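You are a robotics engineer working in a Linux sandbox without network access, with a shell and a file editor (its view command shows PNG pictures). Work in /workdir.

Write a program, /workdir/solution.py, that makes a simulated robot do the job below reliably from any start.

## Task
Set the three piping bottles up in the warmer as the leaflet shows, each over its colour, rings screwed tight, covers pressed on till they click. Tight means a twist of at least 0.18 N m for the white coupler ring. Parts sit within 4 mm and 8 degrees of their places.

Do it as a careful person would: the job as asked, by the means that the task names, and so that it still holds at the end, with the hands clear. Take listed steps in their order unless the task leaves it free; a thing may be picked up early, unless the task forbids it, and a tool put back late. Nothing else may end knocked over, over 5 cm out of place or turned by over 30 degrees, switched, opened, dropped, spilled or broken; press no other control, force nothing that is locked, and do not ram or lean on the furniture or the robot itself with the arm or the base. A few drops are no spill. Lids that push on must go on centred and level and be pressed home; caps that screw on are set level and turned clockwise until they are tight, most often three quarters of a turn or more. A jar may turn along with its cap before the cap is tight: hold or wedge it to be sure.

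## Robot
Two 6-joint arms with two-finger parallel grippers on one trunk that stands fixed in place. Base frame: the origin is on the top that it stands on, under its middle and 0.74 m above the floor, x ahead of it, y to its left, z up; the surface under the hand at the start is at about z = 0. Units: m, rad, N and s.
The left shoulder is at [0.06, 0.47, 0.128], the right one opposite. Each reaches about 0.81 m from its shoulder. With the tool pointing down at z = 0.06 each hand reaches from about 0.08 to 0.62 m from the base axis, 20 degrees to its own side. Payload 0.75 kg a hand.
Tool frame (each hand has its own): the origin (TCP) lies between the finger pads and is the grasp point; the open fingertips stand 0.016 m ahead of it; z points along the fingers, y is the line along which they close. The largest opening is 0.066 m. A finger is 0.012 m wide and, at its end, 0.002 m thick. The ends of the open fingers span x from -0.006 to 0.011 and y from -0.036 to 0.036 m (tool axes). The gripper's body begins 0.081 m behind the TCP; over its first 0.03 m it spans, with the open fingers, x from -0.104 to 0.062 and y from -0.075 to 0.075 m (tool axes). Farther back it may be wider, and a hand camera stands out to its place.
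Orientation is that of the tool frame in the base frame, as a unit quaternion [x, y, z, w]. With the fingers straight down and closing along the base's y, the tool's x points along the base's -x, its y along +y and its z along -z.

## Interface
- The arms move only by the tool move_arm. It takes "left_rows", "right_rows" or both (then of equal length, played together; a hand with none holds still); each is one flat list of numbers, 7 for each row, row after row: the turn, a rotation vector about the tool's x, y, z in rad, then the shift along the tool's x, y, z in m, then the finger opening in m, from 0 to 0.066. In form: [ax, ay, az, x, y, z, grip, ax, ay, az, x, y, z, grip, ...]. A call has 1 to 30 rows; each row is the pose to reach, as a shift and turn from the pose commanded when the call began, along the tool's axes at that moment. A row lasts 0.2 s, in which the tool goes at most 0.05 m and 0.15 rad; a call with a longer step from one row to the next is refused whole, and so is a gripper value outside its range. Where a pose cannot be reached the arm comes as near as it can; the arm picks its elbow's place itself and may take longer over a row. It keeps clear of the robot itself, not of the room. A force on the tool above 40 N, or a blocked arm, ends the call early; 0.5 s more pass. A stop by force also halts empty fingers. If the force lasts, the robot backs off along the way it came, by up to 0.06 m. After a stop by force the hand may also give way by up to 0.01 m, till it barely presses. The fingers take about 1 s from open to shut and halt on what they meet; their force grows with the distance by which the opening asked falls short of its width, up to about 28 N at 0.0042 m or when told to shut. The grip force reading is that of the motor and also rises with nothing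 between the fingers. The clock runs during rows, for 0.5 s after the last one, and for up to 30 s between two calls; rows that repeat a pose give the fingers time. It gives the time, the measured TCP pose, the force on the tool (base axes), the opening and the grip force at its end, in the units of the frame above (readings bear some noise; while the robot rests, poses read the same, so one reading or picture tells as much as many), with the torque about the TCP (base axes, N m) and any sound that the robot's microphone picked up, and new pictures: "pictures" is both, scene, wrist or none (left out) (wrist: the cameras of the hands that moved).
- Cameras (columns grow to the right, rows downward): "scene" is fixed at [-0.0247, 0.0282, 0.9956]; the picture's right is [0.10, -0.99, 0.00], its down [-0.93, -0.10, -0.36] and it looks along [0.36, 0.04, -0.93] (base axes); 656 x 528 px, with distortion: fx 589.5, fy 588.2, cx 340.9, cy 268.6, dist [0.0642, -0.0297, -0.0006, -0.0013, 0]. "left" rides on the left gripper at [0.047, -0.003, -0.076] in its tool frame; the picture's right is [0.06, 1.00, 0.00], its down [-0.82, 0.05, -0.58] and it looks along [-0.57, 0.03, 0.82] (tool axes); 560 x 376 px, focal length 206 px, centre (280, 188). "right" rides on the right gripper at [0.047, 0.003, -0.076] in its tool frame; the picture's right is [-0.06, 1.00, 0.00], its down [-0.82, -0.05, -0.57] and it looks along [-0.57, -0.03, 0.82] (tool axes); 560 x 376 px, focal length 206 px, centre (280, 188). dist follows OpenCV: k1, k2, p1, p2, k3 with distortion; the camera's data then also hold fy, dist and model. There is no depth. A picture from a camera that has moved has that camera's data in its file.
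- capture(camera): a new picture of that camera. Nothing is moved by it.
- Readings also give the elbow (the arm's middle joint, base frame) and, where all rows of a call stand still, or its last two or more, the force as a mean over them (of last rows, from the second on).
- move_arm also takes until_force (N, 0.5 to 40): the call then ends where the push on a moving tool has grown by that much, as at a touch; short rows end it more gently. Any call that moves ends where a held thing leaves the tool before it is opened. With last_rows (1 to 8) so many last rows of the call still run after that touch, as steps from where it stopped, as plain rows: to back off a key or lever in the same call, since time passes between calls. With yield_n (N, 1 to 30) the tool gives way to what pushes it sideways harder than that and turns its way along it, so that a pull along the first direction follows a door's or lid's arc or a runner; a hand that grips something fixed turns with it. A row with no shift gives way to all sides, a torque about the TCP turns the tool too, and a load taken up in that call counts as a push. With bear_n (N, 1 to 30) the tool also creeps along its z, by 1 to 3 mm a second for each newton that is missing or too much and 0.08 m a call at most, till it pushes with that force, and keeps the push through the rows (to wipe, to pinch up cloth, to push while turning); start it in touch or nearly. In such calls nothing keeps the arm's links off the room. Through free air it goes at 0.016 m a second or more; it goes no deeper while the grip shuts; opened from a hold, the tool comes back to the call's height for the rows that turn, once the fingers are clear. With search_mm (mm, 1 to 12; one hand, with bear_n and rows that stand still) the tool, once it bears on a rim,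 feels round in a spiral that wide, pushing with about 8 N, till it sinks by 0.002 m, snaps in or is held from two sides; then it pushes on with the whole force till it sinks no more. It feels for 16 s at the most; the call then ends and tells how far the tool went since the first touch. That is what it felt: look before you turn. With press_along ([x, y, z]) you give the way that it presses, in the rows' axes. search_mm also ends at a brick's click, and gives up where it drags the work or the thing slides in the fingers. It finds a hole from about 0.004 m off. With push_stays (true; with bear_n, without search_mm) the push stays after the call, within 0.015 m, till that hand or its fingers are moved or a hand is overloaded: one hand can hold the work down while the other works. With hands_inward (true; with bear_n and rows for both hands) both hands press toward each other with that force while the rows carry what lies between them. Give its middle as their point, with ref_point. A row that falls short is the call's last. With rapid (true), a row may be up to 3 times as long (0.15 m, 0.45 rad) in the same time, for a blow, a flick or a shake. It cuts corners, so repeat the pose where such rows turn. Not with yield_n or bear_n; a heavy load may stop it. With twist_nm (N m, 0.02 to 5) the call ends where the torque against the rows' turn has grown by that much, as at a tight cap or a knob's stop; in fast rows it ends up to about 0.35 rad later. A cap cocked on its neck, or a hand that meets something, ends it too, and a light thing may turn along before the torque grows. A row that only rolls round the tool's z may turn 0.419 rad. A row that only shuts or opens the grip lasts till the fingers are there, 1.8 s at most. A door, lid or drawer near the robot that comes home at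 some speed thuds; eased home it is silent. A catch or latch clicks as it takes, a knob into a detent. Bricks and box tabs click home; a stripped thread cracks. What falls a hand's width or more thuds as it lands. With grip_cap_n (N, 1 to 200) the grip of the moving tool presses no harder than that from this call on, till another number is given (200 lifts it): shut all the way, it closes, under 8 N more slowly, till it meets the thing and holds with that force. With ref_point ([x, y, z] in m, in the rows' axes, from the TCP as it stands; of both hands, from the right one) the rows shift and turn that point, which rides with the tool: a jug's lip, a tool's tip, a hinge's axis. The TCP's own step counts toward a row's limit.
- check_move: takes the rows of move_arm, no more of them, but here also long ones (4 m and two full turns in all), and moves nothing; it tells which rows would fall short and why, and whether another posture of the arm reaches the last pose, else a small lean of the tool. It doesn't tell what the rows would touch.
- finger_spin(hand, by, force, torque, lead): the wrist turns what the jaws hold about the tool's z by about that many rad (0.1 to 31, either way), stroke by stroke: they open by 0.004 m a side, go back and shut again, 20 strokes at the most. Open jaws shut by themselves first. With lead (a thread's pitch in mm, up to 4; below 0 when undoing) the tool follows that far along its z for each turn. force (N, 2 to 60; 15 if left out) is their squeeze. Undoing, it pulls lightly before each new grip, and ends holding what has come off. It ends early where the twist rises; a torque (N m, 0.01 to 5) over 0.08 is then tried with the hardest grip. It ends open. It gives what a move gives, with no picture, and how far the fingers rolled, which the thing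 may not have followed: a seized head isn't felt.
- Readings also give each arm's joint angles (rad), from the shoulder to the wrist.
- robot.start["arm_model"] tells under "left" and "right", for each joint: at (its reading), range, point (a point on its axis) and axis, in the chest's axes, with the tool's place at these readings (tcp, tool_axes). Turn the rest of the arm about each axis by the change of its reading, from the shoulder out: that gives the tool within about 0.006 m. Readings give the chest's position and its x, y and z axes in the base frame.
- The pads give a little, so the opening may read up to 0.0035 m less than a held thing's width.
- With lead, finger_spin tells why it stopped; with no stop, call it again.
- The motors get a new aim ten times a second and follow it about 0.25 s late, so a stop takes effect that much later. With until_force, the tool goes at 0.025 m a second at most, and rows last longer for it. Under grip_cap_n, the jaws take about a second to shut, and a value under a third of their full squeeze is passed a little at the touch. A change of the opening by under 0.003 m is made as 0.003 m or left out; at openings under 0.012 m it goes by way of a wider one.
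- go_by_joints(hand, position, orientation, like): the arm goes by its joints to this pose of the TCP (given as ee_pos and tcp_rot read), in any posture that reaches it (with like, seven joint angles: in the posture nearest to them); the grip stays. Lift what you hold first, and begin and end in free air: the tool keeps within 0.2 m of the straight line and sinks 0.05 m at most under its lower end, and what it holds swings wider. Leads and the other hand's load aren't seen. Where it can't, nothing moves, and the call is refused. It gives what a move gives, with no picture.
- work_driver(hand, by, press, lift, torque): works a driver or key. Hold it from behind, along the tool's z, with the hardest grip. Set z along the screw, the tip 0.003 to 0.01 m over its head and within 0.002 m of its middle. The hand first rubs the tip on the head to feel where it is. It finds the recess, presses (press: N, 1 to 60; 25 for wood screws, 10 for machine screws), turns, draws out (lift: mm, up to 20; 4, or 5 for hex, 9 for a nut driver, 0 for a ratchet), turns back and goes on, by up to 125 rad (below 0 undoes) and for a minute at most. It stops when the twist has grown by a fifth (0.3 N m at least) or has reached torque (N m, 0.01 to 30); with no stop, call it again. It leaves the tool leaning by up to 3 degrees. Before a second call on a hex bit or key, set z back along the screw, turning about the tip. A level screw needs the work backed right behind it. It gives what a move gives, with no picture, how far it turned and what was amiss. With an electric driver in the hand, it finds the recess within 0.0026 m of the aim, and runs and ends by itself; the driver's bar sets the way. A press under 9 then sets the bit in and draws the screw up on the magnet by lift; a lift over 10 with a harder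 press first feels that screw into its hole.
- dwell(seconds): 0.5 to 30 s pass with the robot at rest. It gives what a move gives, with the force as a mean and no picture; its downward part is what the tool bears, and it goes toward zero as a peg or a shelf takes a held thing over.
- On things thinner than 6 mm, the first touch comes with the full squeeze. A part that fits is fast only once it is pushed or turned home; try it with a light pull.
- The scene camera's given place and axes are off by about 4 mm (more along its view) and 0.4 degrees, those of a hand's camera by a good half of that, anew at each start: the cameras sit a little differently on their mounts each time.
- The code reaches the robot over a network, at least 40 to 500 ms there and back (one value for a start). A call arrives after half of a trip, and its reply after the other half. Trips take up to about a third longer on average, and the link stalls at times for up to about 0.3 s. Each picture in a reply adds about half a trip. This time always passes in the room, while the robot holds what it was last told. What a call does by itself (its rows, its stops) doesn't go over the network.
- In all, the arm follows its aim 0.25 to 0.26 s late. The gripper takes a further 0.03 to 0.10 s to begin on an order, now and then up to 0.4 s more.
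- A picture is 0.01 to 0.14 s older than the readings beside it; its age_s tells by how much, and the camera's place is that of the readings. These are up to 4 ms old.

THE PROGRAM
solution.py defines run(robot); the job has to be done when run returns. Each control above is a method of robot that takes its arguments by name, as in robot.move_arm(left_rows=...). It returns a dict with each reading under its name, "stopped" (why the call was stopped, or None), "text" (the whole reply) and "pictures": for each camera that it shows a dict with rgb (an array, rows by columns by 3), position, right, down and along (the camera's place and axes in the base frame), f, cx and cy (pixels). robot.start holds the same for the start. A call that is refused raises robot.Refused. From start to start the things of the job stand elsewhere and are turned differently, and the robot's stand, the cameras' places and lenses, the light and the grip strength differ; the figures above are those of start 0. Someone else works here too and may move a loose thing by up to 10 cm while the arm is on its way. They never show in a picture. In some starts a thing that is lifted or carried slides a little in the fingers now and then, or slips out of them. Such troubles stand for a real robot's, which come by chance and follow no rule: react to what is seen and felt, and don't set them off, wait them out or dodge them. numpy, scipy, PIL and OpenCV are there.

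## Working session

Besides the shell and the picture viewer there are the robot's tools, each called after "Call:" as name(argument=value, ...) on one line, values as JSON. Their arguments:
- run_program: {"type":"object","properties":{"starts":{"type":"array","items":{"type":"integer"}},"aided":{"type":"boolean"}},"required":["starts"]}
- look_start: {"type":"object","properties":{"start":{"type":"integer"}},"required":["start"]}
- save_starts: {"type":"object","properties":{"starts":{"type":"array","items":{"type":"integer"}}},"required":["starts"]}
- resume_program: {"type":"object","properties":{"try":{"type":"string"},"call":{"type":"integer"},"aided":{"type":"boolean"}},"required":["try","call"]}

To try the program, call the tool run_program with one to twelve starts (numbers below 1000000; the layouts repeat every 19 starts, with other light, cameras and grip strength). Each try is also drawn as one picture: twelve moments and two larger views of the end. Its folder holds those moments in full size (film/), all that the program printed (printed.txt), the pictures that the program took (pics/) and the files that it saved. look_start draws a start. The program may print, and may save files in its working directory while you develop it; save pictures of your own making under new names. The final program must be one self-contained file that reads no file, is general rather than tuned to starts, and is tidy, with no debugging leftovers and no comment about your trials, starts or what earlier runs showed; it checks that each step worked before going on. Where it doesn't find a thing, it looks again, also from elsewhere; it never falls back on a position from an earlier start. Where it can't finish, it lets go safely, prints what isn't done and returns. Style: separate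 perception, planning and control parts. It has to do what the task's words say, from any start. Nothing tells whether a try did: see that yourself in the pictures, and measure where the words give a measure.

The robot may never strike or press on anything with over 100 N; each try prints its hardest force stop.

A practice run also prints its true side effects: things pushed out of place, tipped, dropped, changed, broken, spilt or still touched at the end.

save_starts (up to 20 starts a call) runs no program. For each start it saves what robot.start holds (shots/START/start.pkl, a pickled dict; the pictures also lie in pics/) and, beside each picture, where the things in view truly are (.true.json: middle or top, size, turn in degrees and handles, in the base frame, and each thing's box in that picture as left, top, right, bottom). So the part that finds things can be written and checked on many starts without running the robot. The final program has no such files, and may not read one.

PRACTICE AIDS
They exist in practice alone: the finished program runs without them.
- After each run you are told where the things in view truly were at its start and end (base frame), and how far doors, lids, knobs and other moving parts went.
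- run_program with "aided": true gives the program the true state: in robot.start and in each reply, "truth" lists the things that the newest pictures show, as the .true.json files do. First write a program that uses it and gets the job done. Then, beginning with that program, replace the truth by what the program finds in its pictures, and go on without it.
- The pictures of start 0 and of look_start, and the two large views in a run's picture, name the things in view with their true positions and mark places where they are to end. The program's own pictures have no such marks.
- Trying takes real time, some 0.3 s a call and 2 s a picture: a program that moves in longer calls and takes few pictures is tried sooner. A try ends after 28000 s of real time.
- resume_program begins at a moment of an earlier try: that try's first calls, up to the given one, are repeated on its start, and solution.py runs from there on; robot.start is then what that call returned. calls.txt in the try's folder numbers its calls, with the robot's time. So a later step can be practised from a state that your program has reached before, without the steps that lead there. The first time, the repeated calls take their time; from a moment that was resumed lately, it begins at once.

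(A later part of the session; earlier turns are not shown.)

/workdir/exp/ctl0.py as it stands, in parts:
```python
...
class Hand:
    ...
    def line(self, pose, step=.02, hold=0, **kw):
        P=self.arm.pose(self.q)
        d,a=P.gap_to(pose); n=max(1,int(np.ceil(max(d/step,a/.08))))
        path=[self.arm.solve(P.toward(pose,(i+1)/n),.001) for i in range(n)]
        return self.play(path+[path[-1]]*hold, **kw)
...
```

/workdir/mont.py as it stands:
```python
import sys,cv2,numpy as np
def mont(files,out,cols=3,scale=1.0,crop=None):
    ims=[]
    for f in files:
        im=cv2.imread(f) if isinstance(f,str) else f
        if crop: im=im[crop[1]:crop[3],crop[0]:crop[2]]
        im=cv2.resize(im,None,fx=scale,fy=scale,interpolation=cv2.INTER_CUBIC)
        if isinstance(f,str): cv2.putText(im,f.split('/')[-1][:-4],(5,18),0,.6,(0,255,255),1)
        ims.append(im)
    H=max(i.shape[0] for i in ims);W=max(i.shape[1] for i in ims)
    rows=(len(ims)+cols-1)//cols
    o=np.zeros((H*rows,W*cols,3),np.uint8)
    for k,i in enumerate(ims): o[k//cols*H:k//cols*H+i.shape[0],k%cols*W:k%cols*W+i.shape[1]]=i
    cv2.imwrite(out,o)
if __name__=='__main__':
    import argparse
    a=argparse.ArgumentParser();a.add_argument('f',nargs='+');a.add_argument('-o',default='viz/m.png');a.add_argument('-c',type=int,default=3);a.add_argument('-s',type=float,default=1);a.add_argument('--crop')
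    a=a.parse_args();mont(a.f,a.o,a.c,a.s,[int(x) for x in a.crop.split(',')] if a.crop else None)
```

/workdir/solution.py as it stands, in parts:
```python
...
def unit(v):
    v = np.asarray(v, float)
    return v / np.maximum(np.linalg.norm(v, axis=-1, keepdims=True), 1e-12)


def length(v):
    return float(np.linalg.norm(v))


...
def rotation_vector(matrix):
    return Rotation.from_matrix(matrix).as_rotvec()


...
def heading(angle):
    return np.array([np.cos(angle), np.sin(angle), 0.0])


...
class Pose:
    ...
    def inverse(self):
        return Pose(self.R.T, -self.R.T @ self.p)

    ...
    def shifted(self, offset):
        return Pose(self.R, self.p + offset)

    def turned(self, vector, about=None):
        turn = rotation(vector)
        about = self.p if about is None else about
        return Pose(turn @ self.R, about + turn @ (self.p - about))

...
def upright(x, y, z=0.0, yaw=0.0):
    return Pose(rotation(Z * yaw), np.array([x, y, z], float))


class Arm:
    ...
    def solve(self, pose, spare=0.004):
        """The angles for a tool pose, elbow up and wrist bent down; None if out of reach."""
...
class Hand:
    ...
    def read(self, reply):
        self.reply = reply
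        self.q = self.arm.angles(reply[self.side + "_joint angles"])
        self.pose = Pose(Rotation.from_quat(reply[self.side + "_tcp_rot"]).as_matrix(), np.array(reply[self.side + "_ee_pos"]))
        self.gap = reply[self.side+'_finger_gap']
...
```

View /workdir/viz/m.png

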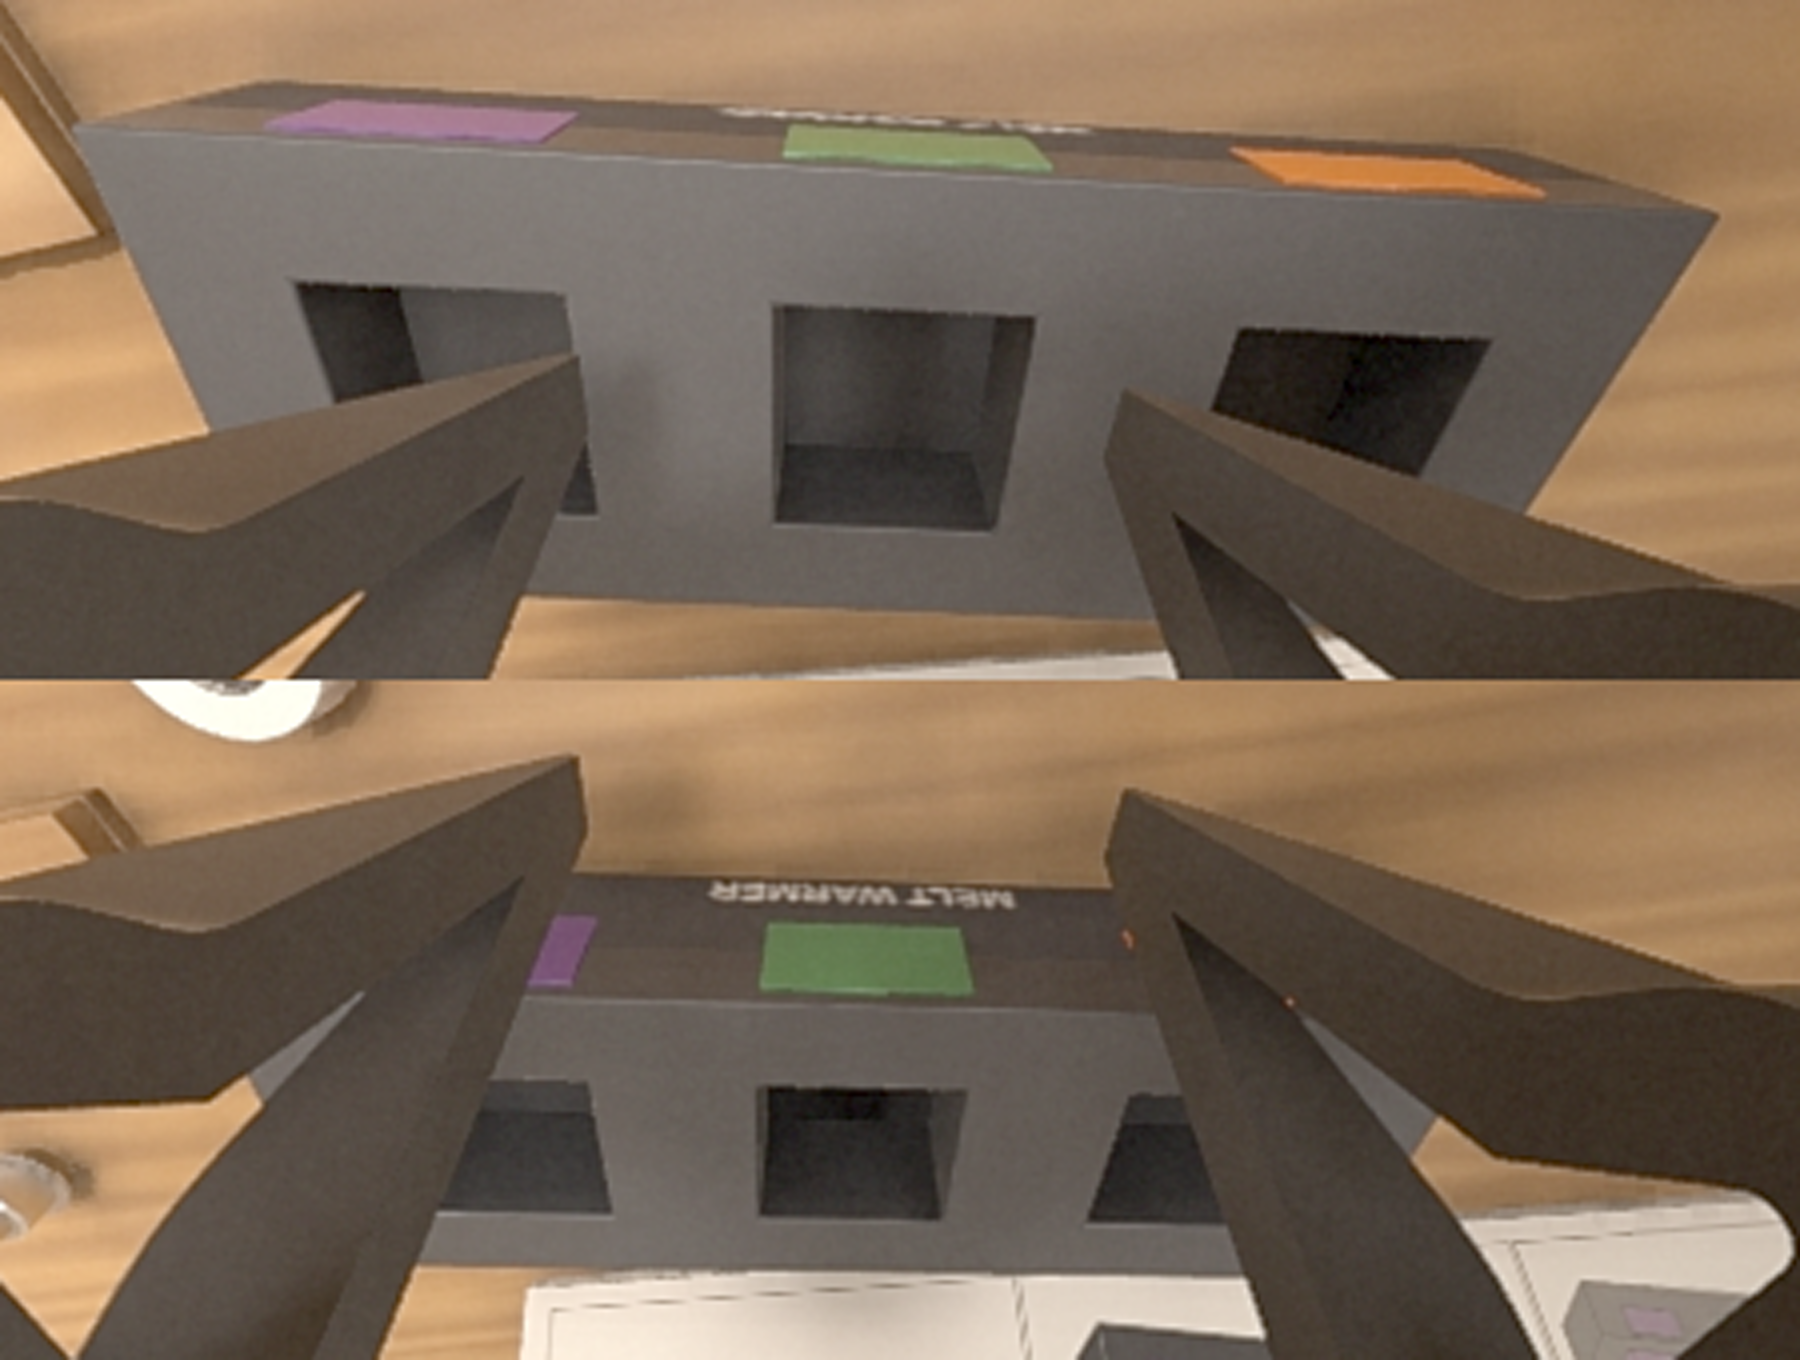

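```bash
cd /workdir/runs; python3 ../mont.py 005_start0/pics/003_left.png 005_start0/pics/005_left.png 005_start0/pics/007_left.png 005_start3/pics/011_right.png 005_start5/pics/011_right.png 005_start9/pics/011_right.png 005_start0/pics/002_scene.png 005_start3/pics/002_scene.png 005_start9/pics/002_scene.png -o ../viz/m.png -s 0.9 && echo ok
```

```text
ok
```

View /workdir/viz/m.png

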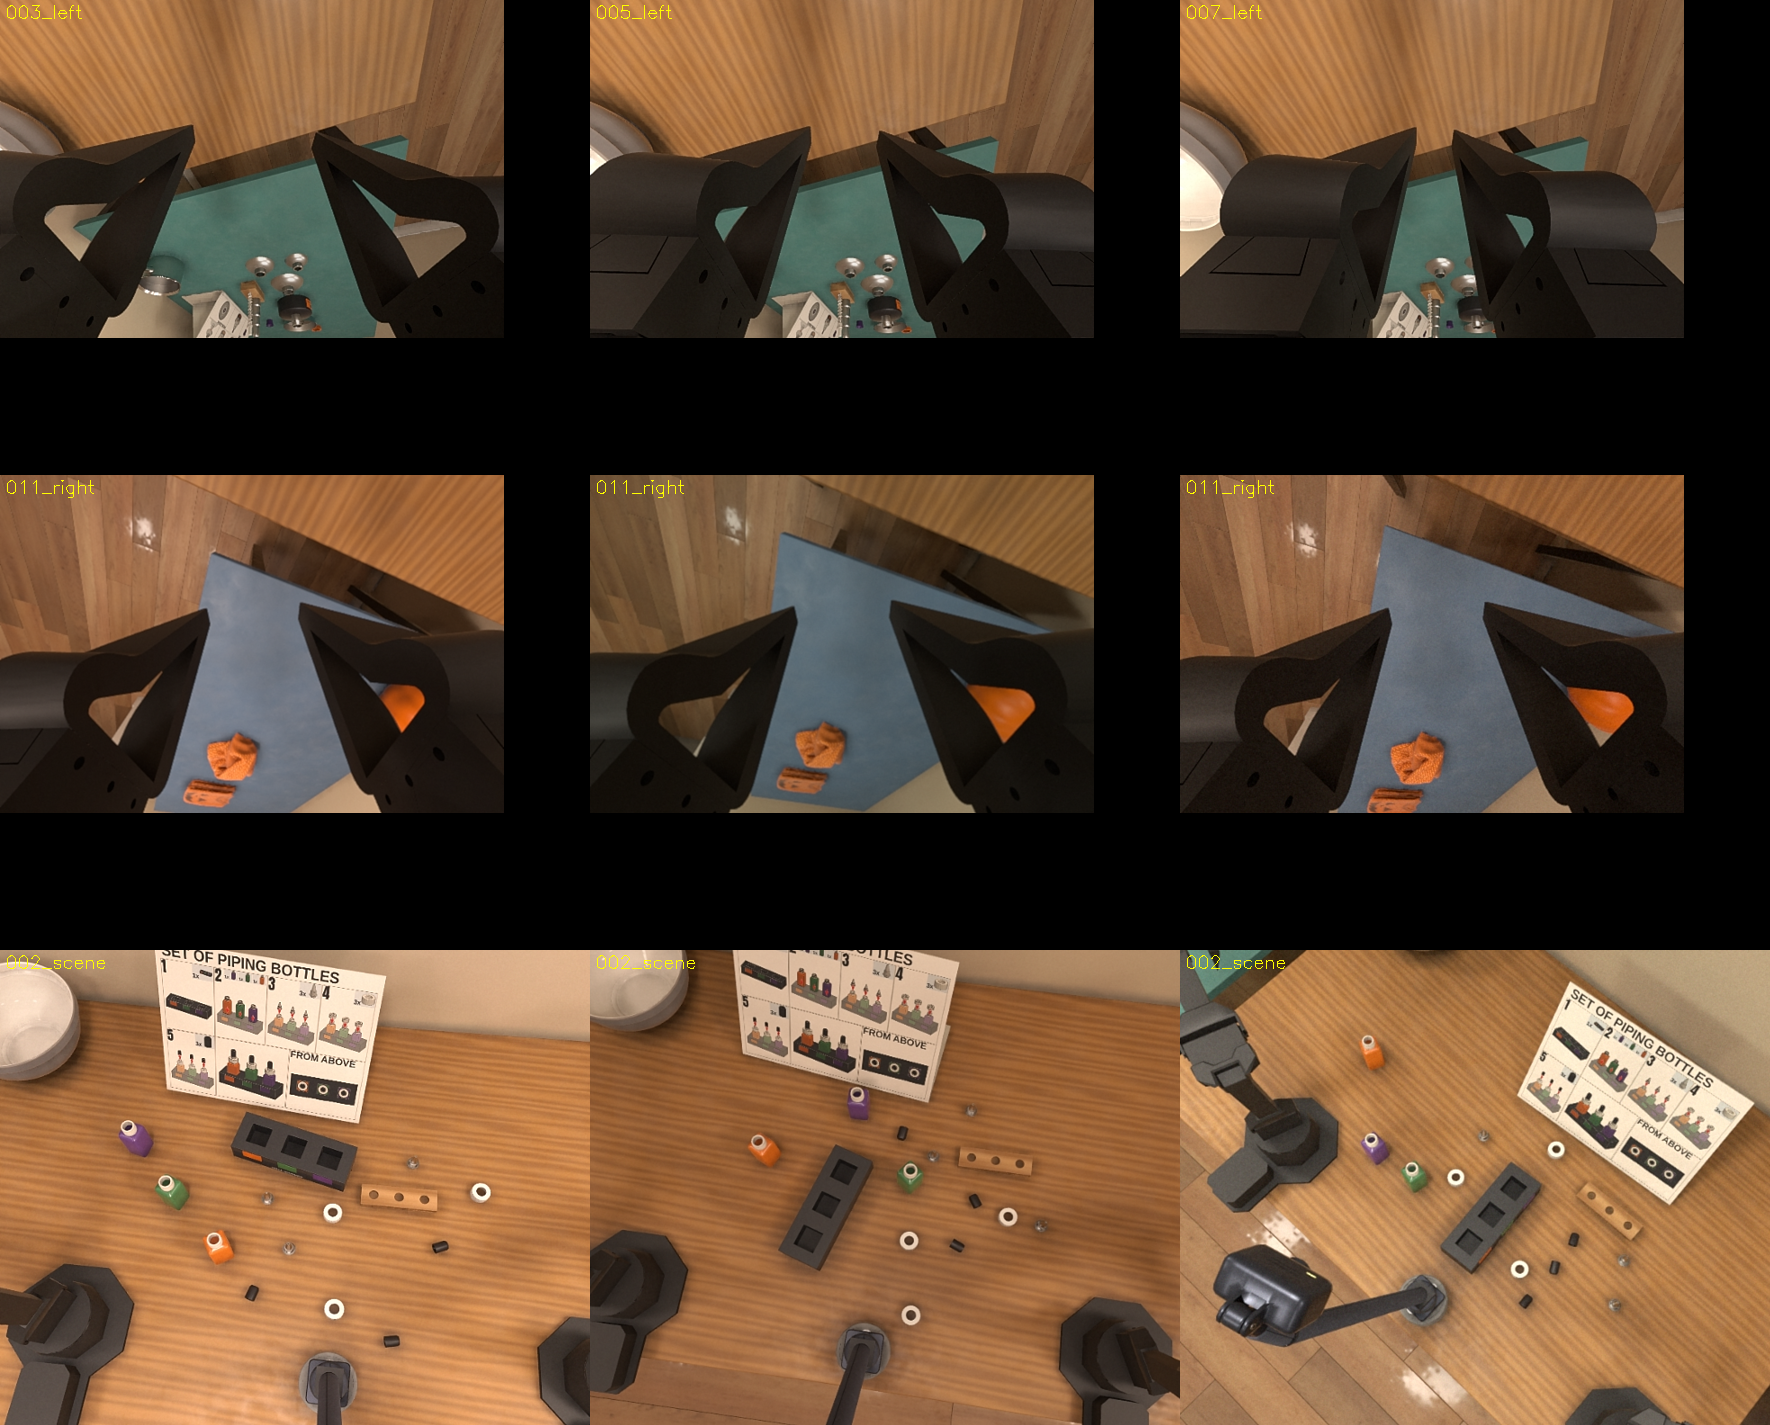

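```bash
cd /workdir; cat > /tmp/t.py <<'EOF'
import cv2,numpy as np,pickle
L=pickle.load(open('runs/005_start0/log.pkl','rb'))
G=[l for l in L if l['tag']=='gap' and l['side']=='left']
print([g['rep']['left_finger_gap'] for g in G])
ims=[]
for k in (0,3):
    im=G[k]['rep']['pictures']['left']['rgb'][120:,:300,::-1]
    im=(255*(im/255.)**0.5).astype(np.uint8)
    im=cv2.resize(im,None,fx=3,fy=3,interpolation=cv2.INTER_CUBIC)
    for x in range(0,300,20): cv2.line(im,(x*3+1,0),(x*3+1,8),(0,255,255));cv2.putText(im,str(x),(x*3,20),0,.4,(0,255,255))
    for y in range(0,256,20): cv2.line(im,(0,y*3+1),(8,y*3+1),(0,255,255));cv2.putText(im,str(y+120),(10,y*3+5),0,.4,(0,255,255))
    ims.append(im)
cv2.imwrite('viz/m.png',np.hstack(ims))
EOF
python3 /tmp/t.py
```

```text
[0.0661, 0.0502, 0.0369, 0.0201, 0.008]
```

View /workdir/viz/m.png

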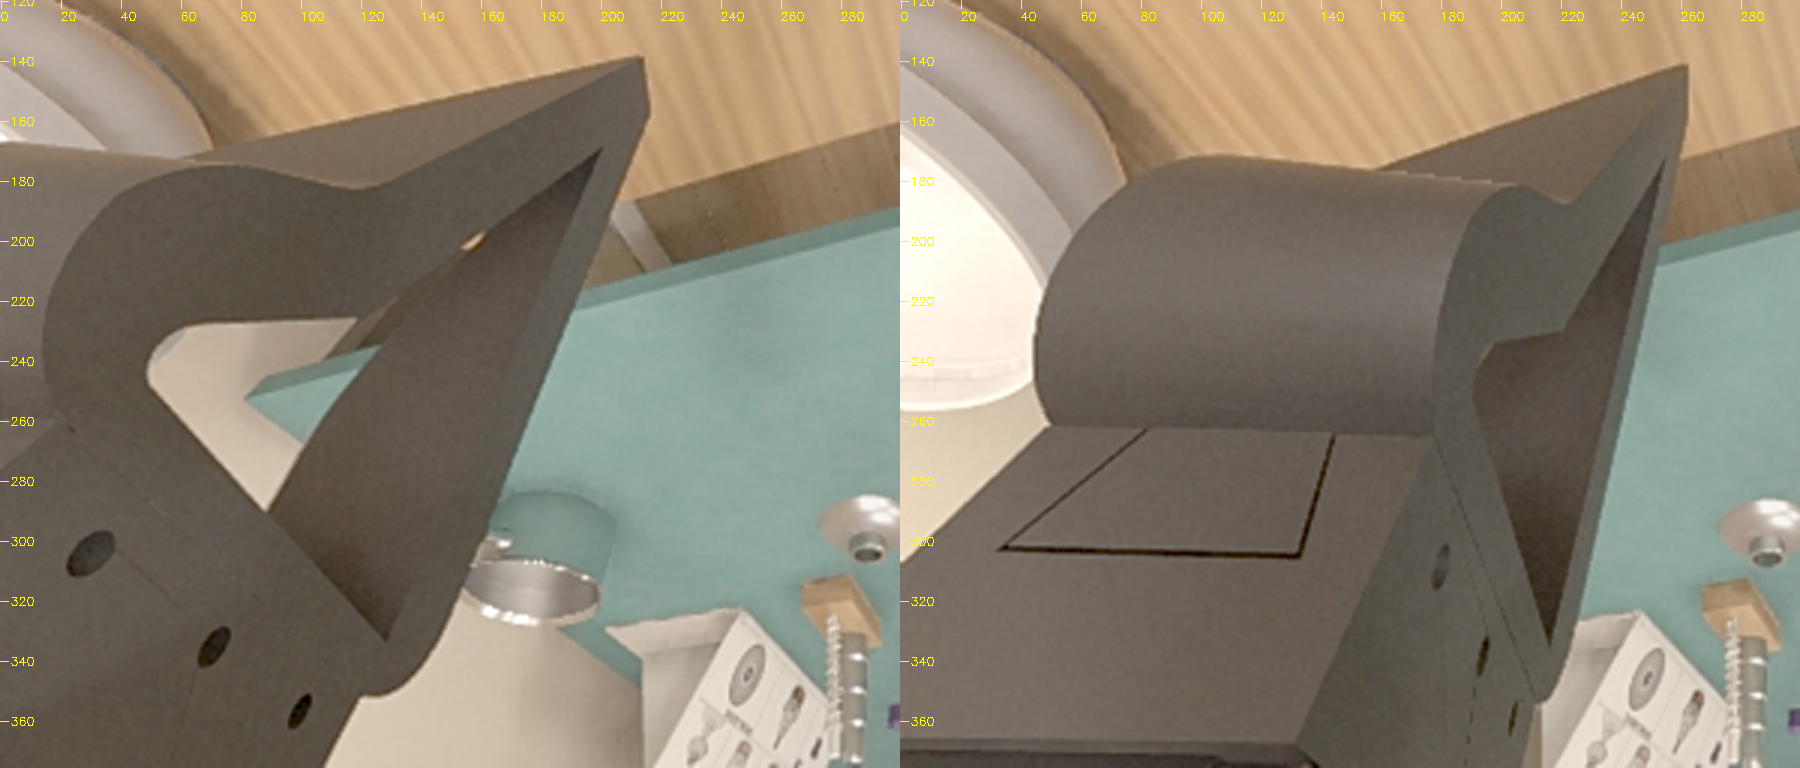

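```bash
cd /workdir; cat > /tmp/t.py <<'EOF'
import cv2,numpy as np,pickle
from scipy.spatial.transform import Rotation as Rot
np.set_printoptions(precision=1,suppress=True)
L=pickle.load(open('runs/005_start0/log.pkl','rb'))
r=[l for l in L if l['tag']=='gap' and l['side']=='left'][0]['rep'];c=r['pictures']['left']
Rt=Rot.from_quat(r['left_tcp_rot']).as_matrix()
p=Rt.T@(c['position']-r['left_ee_pos']);R=Rt.T@np.array([c['right'],c['down'],c['along']]).T
def ray(x,y): return R@[((x+.5)/3-280)/205.7,((y+.5)/3+120-188)/205.7,1]
def tri(a,b):
    d1=ray(*a);d2=ray(b[0]-900,b[1]);p1=p+[0,.0661/2,0];p2=p+[0,.0201/2,0]
    s=np.linalg.lstsq(np.c_[d1,-d2],p2-p1,rcond=None)[0];return (p1+s[0]*d1)*1e3,(p2+s[1]*d2)*1e3
for n,a,b in [('A',(642,57),(1687,64)),('B',(650,115),(1687,122)),('apex',(603,148),(1665,158)),('hfar',(387,641),(1550,645)),('bend',(365,190),(1565,204)),('base',(375,696),(1543,702)),('bolt',(90,553),(1440,565)),('bolt',(214,647),(1483,657)),('cyltop',(230,167),(1520,186)),('cylleft',(43,345),(1433,375)),('cylroot',(70,428),(1435,437))]:
    print(n,*tri(a,b))
def line(a,b,c,d):
    n1=np.cross(ray(*a),ray(*b));n2=np.cross(ray(c[0]-900,c[1]),ray(d[0]-900,d[1]));p1=p+[0,.0661/2,0];p2=p+[0,.0201/2,0]
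    for e in (a,b):
        r=ray(*e);print('  ',(p1+r*(n2@(p2-p1))/(n2@r))*1e3)
line((637,57),(185,158),(1683,64),(1378,168))
line((645,130),(445,620),(1686,130),(1572,640))
for n,a in [('cylouter top',(1220,154)),('cylouter',(1033,345)),('root',(1052,425))]:
    r=ray(a[0]-900,a[1]);p2=p+[0,.0201/2,0]; print(n,[(p2+r*s)*1e3 for s in (.035,.045,.055)])
EOF
python3 /tmp/t.py
```

```text
A [ 8.   1.2 18.3] [ 8.2  1.2 18.3]
B [-2.1  1.4 18.1] [-2.1  1.4 18.1]
apex [ 1.3 -0.6  1. ] [ 1.1 -0.6  0.9]
hfar [-18.   -5.8 -53. ] [-17.9  -5.8 -52.8]
bend [ 18.5  -4.7 -35.7] [ 18.6  -4.7 -35.6]
base [-20.6  -5.9 -56.2] [-20.6  -5.9 -56.2]
bolt [ 11.8  -6.5 -59.5] [ 11.8  -6.5 -59.5]
bolt [ -0.3  -6.3 -59.6] [ -0.3  -6.3 -59.6]
cyltop [ 25.8  -4.8 -43.9] [ 25.8  -4.8 -43.9]
cylleft [ 22.7  -6.  -55.2] [ 22.4  -6.1 -55.6]
cylroot [ 17.9  -6.7 -56.4] [ 18.1  -6.7 -56.1]
   [ 7.4 -0.  19.8]
   [ 17.5 -22.6 -31. ]
   [-3.4  1.1 15.1]
   [-25.   -5.1 -48.6]
cylouter top [array([ 27.7, -21. , -45. ]), array([ 22.1, -29.1, -36.4]), array([ 16.5, -37.2, -27.8])]
cylouter [array([ 18.2, -31.1, -51.3]), array([  9.9, -42. , -44.4]), array([  1.6, -53. , -37.6])]
root [array([ 14.6, -29.8, -53.9]), array([  5.2, -40.4, -47.8]), array([ -4.1, -51. , -41.7])]
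```

```bash
cd /workdir
cat > src/20_shapes.py <<'EOF'


# ----------------------------------------------------------------------------
# Shapes of the things and of the fingers
# ----------------------------------------------------------------------------
# What a colour does across an edge, going outward: lightness, blueness, greenness.
ANY = (0.0, 0.0, 0.0)
OFF_DARK = (1.0, 0.0, 0.0)
OFF_LIGHT = (-1.0, 0.0, 0.0)
OFF_WHITE = (-0.7, -0.7, 0.0)
OFF_STEEL = (0.0, -1.0, 0.0)
OFF_BLACK = (0.85, -0.5, 0.0)


def edge(points, tangents, outward, change):
    """Outline samples, one to a row: point, tangent, outward direction, colour change."""
    points = np.atleast_2d(points)
    return np.hstack([np.broadcast_to(np.asarray(part, float), points.shape)
                      for part in (points, tangents, outward, change)])


def straight_edge(a, b, outward, change, spacing, trim=0.0):
    a, b = np.asarray(a, float), np.asarray(b, float)
    span = length(b - a)
    count = max(2, int((span - 2 * trim) / spacing))
    shares = (trim + (np.arange(count) + 0.5) / count * (span - 2 * trim)) / span
    return edge(a + shares[:, None] * (b - a), unit(b - a), outward, change)


def box_distance(points, centre, half):
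    over = np.abs(points - centre) - half
    return np.linalg.norm(np.maximum(over, 0), axis=-1) + np.minimum(over.max(-1), 0)


def box_corners(centre, half):
    return np.array(list(itertools.product((-1, 1), repeat=3))) * half + centre


def box_outline(eye, centre, half, rounding, change, spacing, creases=False):
    """The silhouette of a box with rounded edges, with the creases of its top if asked."""
    centre, core = np.asarray(centre, float), np.asarray(half) - rounding
    axes, parts = np.eye(3), []
    for along, (i, j) in enumerate(((1, 2), (0, 2), (0, 1))):
        for si, sj in itertools.product((-1, 1), repeat=2):
            corner = centre + si * core[i] * axes[i] + sj * core[j] * axes[j]
            sight = eye - corner
            facing = int(si * sight[i] > rounding) + int(sj * sight[j] > rounding)
            if facing == 0 or (facing == 2 and not (creases and along != 2)):
                continue
            side = unit(np.cross(axes[along], sight))
            side *= np.sign(side @ (si * axes[i] + sj * axes[j])) or 1
            middle, reach = corner + rounding * side, core[along] * axes[along]
            parts.append(straight_edge(middle - reach, middle + reach, side,
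                                       change if facing == 1 else ANY, spacing, spacing / 2))
    return parts


@dataclass(frozen=True)
class Turned:
    """A body of revolution about z, given by (radius, height) pairs from its foot up."""
    profile: tuple
    rims: tuple
    flanks: tuple
    bore: tuple = (0.0, 0.0, 0.0)
    spacing: float = 0.0015

    @property
    def height(self):
        return self.profile[-1][1]

    @property
    def radius(self):
        return max(r for r, _ in self.profile)

    @property
    def hull(self):
        ring = np.exp(2j * np.pi * np.arange(16) / 16)
        return np.array([(r * c.real, r * c.imag, z) for r, z in self.profile for c in ring])

    def distance(self, points):
        r, z = np.hypot(points[..., 0], points[..., 1]), points[..., 2]
        radii, heights = np.array(self.profile).T
        side = r - np.interp(z, heights, radii)
        end = np.maximum(heights[0] - z, z - heights[-1])
        return np.hypot(np.maximum(side, 0), np.maximum(end, 0)) + np.minimum(np.maximum(side, end), 0)

    def hides(self, points):
        radius, low, high = self.bore
        hollow = ((np.hypot(points[..., 0], points[..., 1]) < radius + 2e-4)
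                  & (points[..., 2] > low) & (points[..., 2] < high))
        return (self.distance(points) < -2e-4) & ~hollow

    def outline(self, eye):
        parts = []
        for r, z, change in self.rims:
            turn = np.arange(0, 2 * np.pi, 2 * np.pi / max(12, int(2 * np.pi * r / self.spacing)))
            out = np.c_[np.cos(turn), np.sin(turn), 0 * turn]
            parts.append(edge(out * r + Z * z, np.cross(Z, out), out, change))
        for (r0, z0), (r1, z1), change in self.flanks:
            grazing = (r0 + (r1 - r0) / (z1 - z0) * (eye[2] - z0)) / np.hypot(eye[0], eye[1])
            if abs(grazing) < 0.95:
                for sign in (-1, 1):
                    out = heading(np.arctan2(eye[1], eye[0]) + sign * np.arccos(grazing))
                    parts.append(straight_edge(out * r0 + Z * z0, out * r1 + Z * z1, out,
                                               change, self.spacing))
        return np.vstack(parts)


RING = Turned(profile=((0.0185, 0.0), (0.0185, 0.016)),
              rims=((0.0185, 0.016, OFF_LIGHT), (0.0096, 0.016, OFF_DARK), (0.0185, 0.0, OFF_WHITE)),
              flanks=(((0.0185, 0.0), (0.0185, 0.016), OFF_WHITE),),
              bore=(0.0096, -1.0, 1.0))
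TIP = Turned(profile=((0.009, 0.0), (0.009, 0.005), (0.0125, 0.005), (0.0125, 0.0065),
                      (0.0085, 0.0065), (0.0085, 0.016), (0.0065, 0.016), (0.002, 0.041)),
             rims=((0.0125, 0.0065, OFF_STEEL), (0.0085, 0.016, OFF_STEEL), (0.002, 0.041, OFF_STEEL)),
             flanks=(((0.0065, 0.016), (0.002, 0.041), ANY),),
             spacing=0.001)
COVER = Turned(profile=((0.01, 0.0), (0.01, 0.022), (0.008, 0.026)),
               rims=((0.01, 0.0, OFF_BLACK), (0.008, 0.026, OFF_BLACK)),
               flanks=(((0.01, 0.0), (0.01, 0.022), OFF_BLACK),
                       ((0.01, 0.022), (0.008, 0.026), OFF_BLACK)),
               spacing=0.001)
NECK = Turned(profile=((0.014, 0.076), (0.014, 0.092)),
              rims=((0.014, 0.092, OFF_LIGHT), (0.0105, 0.092, OFF_DARK)),
              flanks=(((0.014, 0.078), (0.014, 0.092), ANY),),
              bore=(0.0105, 0.0, 1.0))


class BottleShape:
    """A square bottle with rounded edges and a round neck."""
    centre, half, rounding = np.array([0, 0, 0.038]), np.array([0.02, 0.02, 0.038]), 0.005
    height, radius = NECK.height, 0.026
    hull = np.vstack([box_corners(centre, half - 0.002), NECK.hull])

    def distance(self, points):
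        body = box_distance(points, self.centre, self.half - self.rounding) - self.rounding
        return np.minimum(body, NECK.distance(points))

    def hides(self, points):
        body = box_distance(points, self.centre, self.half - self.rounding) - self.rounding
        return (body < -3e-4) | NECK.hides(points)

    def outline(self, eye):
        return np.vstack(box_outline(eye, self.centre, self.half, self.rounding, ANY, 0.002)
                         + [NECK.outline(eye)])


class WarmerShape:
    """A box with three square sockets along x; the colour labels are on its -y side."""
    centre, half = np.array([0, 0, 0.023]), np.array([0.12, 0.042, 0.023])
    height, radius = 0.046, 0.127
    pitch, socket, floor = 0.076, 0.021, 0.016
    hull = box_corners(centre, half)

    def distance(self, points):
        return box_distance(points, self.centre, self.half)

    def hides(self, points):
        across = np.abs(points[..., 0] - self.pitch * np.round(points[..., 0] / self.pitch).clip(-1, 1))
        hollow = (np.maximum(across, np.abs(points[..., 1])) < self.socket + 3e-4) & (
            points[..., 2] > self.floor - 3e-4)
        return (self.distance(points) < -3e-4) & ~hollow

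    def outline(self, eye):
        parts = box_outline(eye, self.centre, self.half, 0.0, OFF_BLACK, 0.004, creases=True)
        for slot, out in itertools.product((-1, 0, 1), (X, Y, -X, -Y)):
            middle = X * slot * self.pitch + Z * self.height + out * self.socket
            reach = np.cross(Z, out) * self.socket
            parts.append(straight_edge(middle - reach, middle + reach, out, ANY, 0.003, 0.002))
        return np.vstack(parts)


BOTTLE, WARMER = BottleShape(), WarmerShape()


class Fingers:
    """The fingers in the tool frame. The corners are those of the +y finger with the jaws shut."""
    TIP_NEAR, TIP_FAR = (0.0083, 0.0, 0.016), (-0.002, 0.0, 0.016)
    BACK_END, BACK_ROOT = (0.0083, 0.0017, 0.016), (0.0175, 0.0236, -0.033)
    FAR_ROOT = (-0.025, 0.006, -0.051)
    BLADE = (TIP_NEAR, TIP_FAR, BACK_END, BACK_ROOT, FAR_ROOT, (0.0185, 0.0057, -0.0376),
             (-0.0206, 0.007, -0.059), (0.018, 0.007, -0.058))
    KNUCKLE = ((0.027, 0.0058, -0.044), (0.027, 0.027, -0.044), (0.026, 0.027, -0.055),
               (0.018, 0.035, -0.06), (0.018, 0.035, -0.075), (-0.015, 0.007, -0.075),
               (-0.0206, 0.007, -0.059), (0.0185, 0.0057, -0.0376), (0.018, 0.027, -0.038))

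    def __init__(self, gap):
        self.gap = gap

    def corners(self, corners, side):
        return (np.array(corners) + Y * self.gap / 2) * (1, side, 1)

    def hulls(self):
        return [self.corners(part, side) for part in (self.BLADE, self.KNUCKLE) for side in (-1, 1)]

    def hides(self, points):
        return np.zeros(points.shape[:-1], bool)

    def outline(self, eye):
        parts = []
        for side in (-1, 1):
            near, far, end, root, far_root = self.corners(
                (self.TIP_NEAR, self.TIP_FAR, self.BACK_END, self.BACK_ROOT, self.FAR_ROOT), side)
            parts += [straight_edge(near, far, -side * Y, OFF_DARK, 0.0006, 0.001),
                      straight_edge(end, end + 0.85 * (root - end), X, OFF_DARK, 0.0015, 0.002),
                      straight_edge(far, far + 0.9 * (far_root - far), -X, OFF_DARK, 0.002, 0.002)]
        return np.vstack(parts)
EOF
cat > src/30_fitting.py <<'EOF'


# ----------------------------------------------------------------------------
# Perception: pictures, and fitting a shape's outline to their edges
# ----------------------------------------------------------------------------
COLOUR_AXES = np.array([[1 / 3, 1 / 3, 1 / 3], [-1, 0, 1], [-0.5, 1, -0.5]])


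def tones(rgb):
    """Lightness, blueness and greenness on a log scale; shade changes the first alone."""
    return np.log(np.maximum(rgb, 0) + 10) @ COLOUR_AXES.T


class Picture:
    def __init__(self, data, pose=None):
        self.rgb = np.asarray(data["rgb"], np.float32)
        self.smooth = cv2.GaussianBlur(self.rgb, (0, 0), 0.6)
        axes = np.array([data["right"], data["down"], data["along"]], float).T
        self.pose = pose or Pose(Rotation.from_matrix(axes).as_matrix(), np.array(data["position"], float))
        self.focal = np.array([data["f"], data.get("fy", data["f"])], float)
        self.middle = np.array([data["cx"], data["cy"]], float) - 0.5
        self.lens = np.array(data.get("dist", np.zeros(5)), float)
        self.hidden = np.zeros(self.rgb.shape[:2], np.uint8)

    def distort(self, xy):
        if not self.lens.any():
            return xy
        k1, k2, p1, p2, k3 = self.lens
        x, y = xy[..., 0], xy[..., 1]
        rr = np.minimum(x * x + y * y, 1.2)
        radial = 1 + rr * (k1 + rr * (k2 + rr * k3))
        return np.stack([x * radial + 2 * p1 * x * y + p2 * (rr + 2 * x * x),
                         y * radial + p1 * (rr + 2 * y * y) + 2 * p2 * x * y], -1)

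    def project(self, points):
        local = self.pose.inverse(points)
        return self.distort(local[..., :2] / np.maximum(local[..., 2:], 0.004)) * self.focal + self.middle

    def ray(self, pixels):
        seen = (np.asarray(pixels, float) - self.middle) / self.focal
        xy = seen
        for _ in range(5):
            xy = xy + seen - self.distort(xy)
        return np.concatenate([xy, np.ones_like(xy[..., :1])], -1) @ self.pose.R.T

    def at_height(self, pixels, z):
        ray = self.ray(pixels)
        return self.pose.p + ray * (z - self.pose.p[2]) / np.minimum(ray[..., 2:], -1e-3)

    def silhouette(self, points, grow=0):
        """The mask of the convex hull of some points."""
        mask = np.zeros_like(self.hidden)
        if (self.pose.inverse(points)[:, 2] > 0.004).any():
            corners = cv2.convexHull((self.project(points).clip(-3000, 3000) * 8).round().astype(np.int32))
            cv2.fillConvexPoly(mask, corners, 1, shift=3)
            if grow:
                cv2.polylines(mask, [corners], True, 1, 2 * grow + 1, shift=3)
        return mask

    def shows(self, pixels, border=3):
        rows, columns = self.hidden.shape
        u, v = pixels[..., 0].round().astype(int), pixels[..., 1].round().astype(int)
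        inside = (u >= border) & (u < columns - border) & (v >= border) & (v < rows - border)
        return inside & (self.hidden[v.clip(0, rows - 1), u.clip(0, columns - 1)] == 0)

    def sample(self, pixels, image=None):
        pixels = np.asarray(pixels, np.float32).reshape(-1, pixels.shape[-2], 2) if pixels.ndim != 3 \
            else pixels.astype(np.float32)
        return cv2.remap(self.smooth if image is None else image, pixels[..., 0], pixels[..., 1],
                         cv2.INTER_LINEAR, borderMode=cv2.BORDER_REPLICATE)


@dataclass
class Outline:
    """The samples of a shape's outline that a picture should show."""
    points: np.ndarray
    pixels: np.ndarray
    normals: np.ndarray
    changes: np.ndarray


def visible_outline(picture, shape, pose, others=()):
    samples = shape.outline(pose.inverse(picture.pose.p))
    points = pose(samples[:, :3])
    pixels = picture.project(points)
    keep = picture.shows(pixels) & (picture.pose.inverse(points)[:, 2] > 0.01)
    samples, points, pixels = samples[keep], points[keep], pixels[keep]
    steps = np.r_[0.001, np.arange(0.002, 0.02, 0.002), np.arange(0.02, 0.13, 0.005)]
    sight = points[:, None] + unit(picture.pose.p - points)[:, None] * steps[:, None]
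    keep = np.ones(len(points), bool)
    for body, place in [(shape, pose), *others]:
        keep &= ~body.hides(place.inverse(sight)).any(1)
    samples, points, pixels = samples[keep], points[keep], pixels[keep]
    tangents = unit(picture.project(points + 1e-4 * samples[:, 3:6] @ pose.R.T) - pixels)
    normals = tangents[:, ::-1] * (1, -1)
    outward = picture.project(points + 1e-4 * samples[:, 6:9] @ pose.R.T) - pixels
    normals *= np.where((normals * outward).sum(1) < 0, -1, 1)[:, None]
    return Outline(samples[:, :3], pixels, normals, samples[:, 9:])


def edge_evidence(step, changes):
    """How well colour steps (samples by places by 3) agree with the expected changes: 0 to 1."""
    known = changes.any(1)[:, None]
    size = np.where(known, np.maximum((step * changes[:, None]).sum(-1), 0), np.linalg.norm(step, axis=-1))
    return size ** 2 / (size ** 2 + 0.14 ** 2)


def edges_near(picture, outline, reach):
    """The edges along each sample's normal: their offsets in pixels, and their evidence."""
    offsets = np.arange(-reach - 1.5, reach + 1.6, 0.5)
    line = outline.pixels[:, None] + offsets[:, None] * outline.normals[:, None]
    beside = (outline.normals[:, ::-1] * (1, -1))[:, None]
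    colours = sum(picture.sample(line + k * beside) for k in (-1, 0, 1)) / 3
    slope = np.linalg.norm(colours[:, 2:] - colours[:, :-2], axis=-1)
    before, peak, after = slope[:, 1:-3], slope[:, 2:-2], slope[:, 3:-1]
    crest = (peak > before) & (peak >= after)
    fine = 0.25 * (before - after) / np.minimum(before - 2 * peak + after, -1e-6)
    shade = tones(colours)
    evidence = edge_evidence(shade[:, 6:] - shade[:, :-6], outline.changes)
    return offsets[3:-3] + fine * crest, evidence * crest * picture.shows(line[:, 3:-3], 1)


@dataclass
class Fit:
    pose: Pose
    score: float
    count: int
    information: np.ndarray = None


def fit_shape(picture, shape, guess, slack, reach=6.0, others=(), pivot=None, axes=None, start=None):
    """Moves a shape till its outline lies on the picture's edges.

    slack: how far the guess may be off, as three shifts along and three turns about `axes`,
    the turns taken about `pivot`. The score is the share of the outline that found its edge.
    """
    axes = np.eye(3) if axes is None else axes
    pivot = guess.p if pivot is None else pivot
    slack = np.maximum(np.asarray(slack, float), 1e-6)
    pose, fit = start or guess, Fit(guess, 0.0, 0)
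    for band in [reach / 2 ** k for k in range(6) if reach / 2 ** k > 2] + [2.0, 2.0]:
        outline = visible_outline(picture, shape, pose, others)
        if len(outline.points) < 8:
            return Fit(guess, 0.0, 0)
        offsets, evidence = edges_near(picture, outline, np.ceil(band * 1.3))
        for width in (band / 2, band / 2, band / 3, band / 4):
            points = pose(outline.points)
            pixels = picture.project(points)
            here = ((pixels - outline.pixels) * outline.normals).sum(1)
            weights = evidence * np.exp(-0.5 * ((offsets - here[:, None]) / width) ** 2)
            mass = weights.sum(1)
            miss = (weights * offsets).sum(1) / (mass + 1e-9) - here
            trust = mass / (mass + 0.25) / width ** 2 / 3
            centre = (pose @ guess.inverse)(pivot)
            gradient = np.stack([((picture.project(points + 1e-4 * axis) - pixels) * outline.normals).sum(1)
                                 for axis in np.eye(3)], 1) / 1e-4
            jacobian = np.hstack([gradient @ axes, np.cross(points - centre, gradient) @ axes])
            moved = np.r_[(centre - pivot) @ axes, rotation_vector(pose.R @ guess.R.T) @ axes]
            information = jacobian.T @ (jacobian * trust[:, None])
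            step = np.linalg.solve(information + np.diag(slack ** -2),
                                   jacobian.T @ (trust * miss) - moved / slack ** 2)
            pose = pose.turned(axes @ step[3:], centre).shifted(axes @ step[:3])
        near = np.abs(offsets - here[:, None]) < 1.2
        fit = Fit(pose, float((evidence * near).max(1).mean()), len(points), information)
    return fit


def best_shift(picture, shape, pose, radius, others=()):
    """The picture shift, up to `radius` pixels, that best lays an outline on edges, and its score."""
    outline = visible_outline(picture, shape, pose, others)
    if len(outline.points) < 8:
        return np.zeros(2), 0.0
    chosen = slice(None, None, max(1, len(outline.points) // 90))
    pixels, normals, changes = outline.pixels[chosen], outline.normals[chosen], outline.changes[chosen]
    stride = max(1.5, radius / 14)
    steps = np.arange(-radius, radius + 0.1, stride)
    shifts = np.array(list(itertools.product(steps, steps)))
    shifts = shifts[np.linalg.norm(shifts, axis=1) <= radius]
    image = tones(cv2.GaussianBlur(picture.rgb, (0, 0), stride / 2)).astype(np.float32)
    places = pixels[:, None] + shifts
    across = normals[:, None] * stride
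    beside = across[..., ::-1] * (1, -1)
    step = picture.sample(places + across, image) - picture.sample(places - across, image)
    drift = picture.sample(places + beside, image) - picture.sample(places - beside, image)
    straight = np.clip(1 - np.linalg.norm(drift, axis=-1) / (np.linalg.norm(step, axis=-1) + 1e-6), 0, 1)
    shown = picture.shows(places)
    scores = np.where(shown, edge_evidence(step / 2, changes) * straight, 0.15).mean(0)
    best = np.argmax(scores * (1 - 0.15 * (shifts ** 2).sum(1) / radius ** 2))
    return shifts[best], float(scores[best])
EOF
cat > dev.py <<'EOF'
import glob,pickle,json,sys,time
for f in sorted(glob.glob('/workdir/src/*.py')): exec(compile(open(f).read(),f,'exec'))
np.set_printoptions(precision=2,suppress=True,linewidth=160)
from mont import mont
def draw(pic,items,scale=2,gamma=.7,crop=None):
    im=(255*(pic.rgb/255)**gamma).astype(np.uint8)[...,::-1].copy()
    im[pic.hidden>0]=im[pic.hidden>0]*.6+[60,0,0]
    im=cv2.resize(im,None,fx=scale,fy=scale,interpolation=cv2.INTER_CUBIC)
    for k,it in enumerate(items):
        o=visible_outline(pic,it[0],it[1],it[2] if len(it)>2 else ())
        for u in o.pixels: cv2.circle(im,tuple((((u+.5)*scale-.5)*16).round().astype(int).tolist()),10 if scale<4 else 16,[(0,255,0),(0,0,255),(255,255,0),(255,0,255)][k%4],-1,cv2.LINE_AA,4)
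    if crop is not None:
        c,r=crop; x,y=int(c[0]*scale),int(c[1]*scale); r=int(r*scale); im=np.pad(im,((r,r),(r,r),(0,0))); x=min(max(x,0),im.shape[1]-2*r);y=min(max(y,0),im.shape[0]-2*r); im=im[y:y+2*r,x:x+2*r].copy()
    return im
def tcp(rep,s): return Pose(Rotation.from_quat(rep[s+'_tcp_rot']).as_matrix(),np.array(rep[s+'_ee_pos']))
def truthpose(t): return upright(t['centre'][0],t['centre'][1],0,np.radians(t['yaw']))
EOF
cat > /tmp/t.py <<'EOF'
exec(open('/workdir/dev.py').read())
ims=[];M={'left':[],'right':[]}
for s in range(19):
  st=pickle.load(open(f'shots/{s}/start.pkl','rb'))
  for h in ('left','right'):
    pic=Picture(st['pictures'][h]);T=tcp(st,h);pic.pose=T.inverse@pic.pose;given=pic.pose
    F=Fingers(st[h+'_finger_gap']);I=Pose(np.eye(3),np.zeros(3))
    f=fit_shape(pic,F,I,[.002]*3+[.005]*3,reach=10,pivot=given.p)
    m=f.pose.inverse@given;M[h].append(np.r_[m.p*1e3,np.degrees(rotation_vector(m.R@given.R.T)),f.score])
    if s<2:
        for hull in F.hulls(): pic.hidden|=pic.silhouette(f.pose(hull),2)
        h0=pic.hidden.copy(); a=draw(pic,[],1.5); pic.hidden[:]=0; ims.append(a//2+draw(pic,[(F,f.pose)],1.5)//2)
for h in M: print(np.mean(M[h],0),np.std(M[h],0),np.min(M[h],0)[-1])
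mont(ims,'viz/m.png',2)
EOF
python3 /tmp/t.py
```

```text
[ 46.55  -2.85 -76.2   -0.06   0.26  -0.03   0.94] [1.52 1.2  1.89 0.1  0.08 0.1  0.05] 0.797611274138541
[ 45.5    2.47 -75.28   0.1    0.25   0.04   0.94] [1.98 1.09 2.62 0.1  0.09 0.11 0.04] 0.8035119107214683
```

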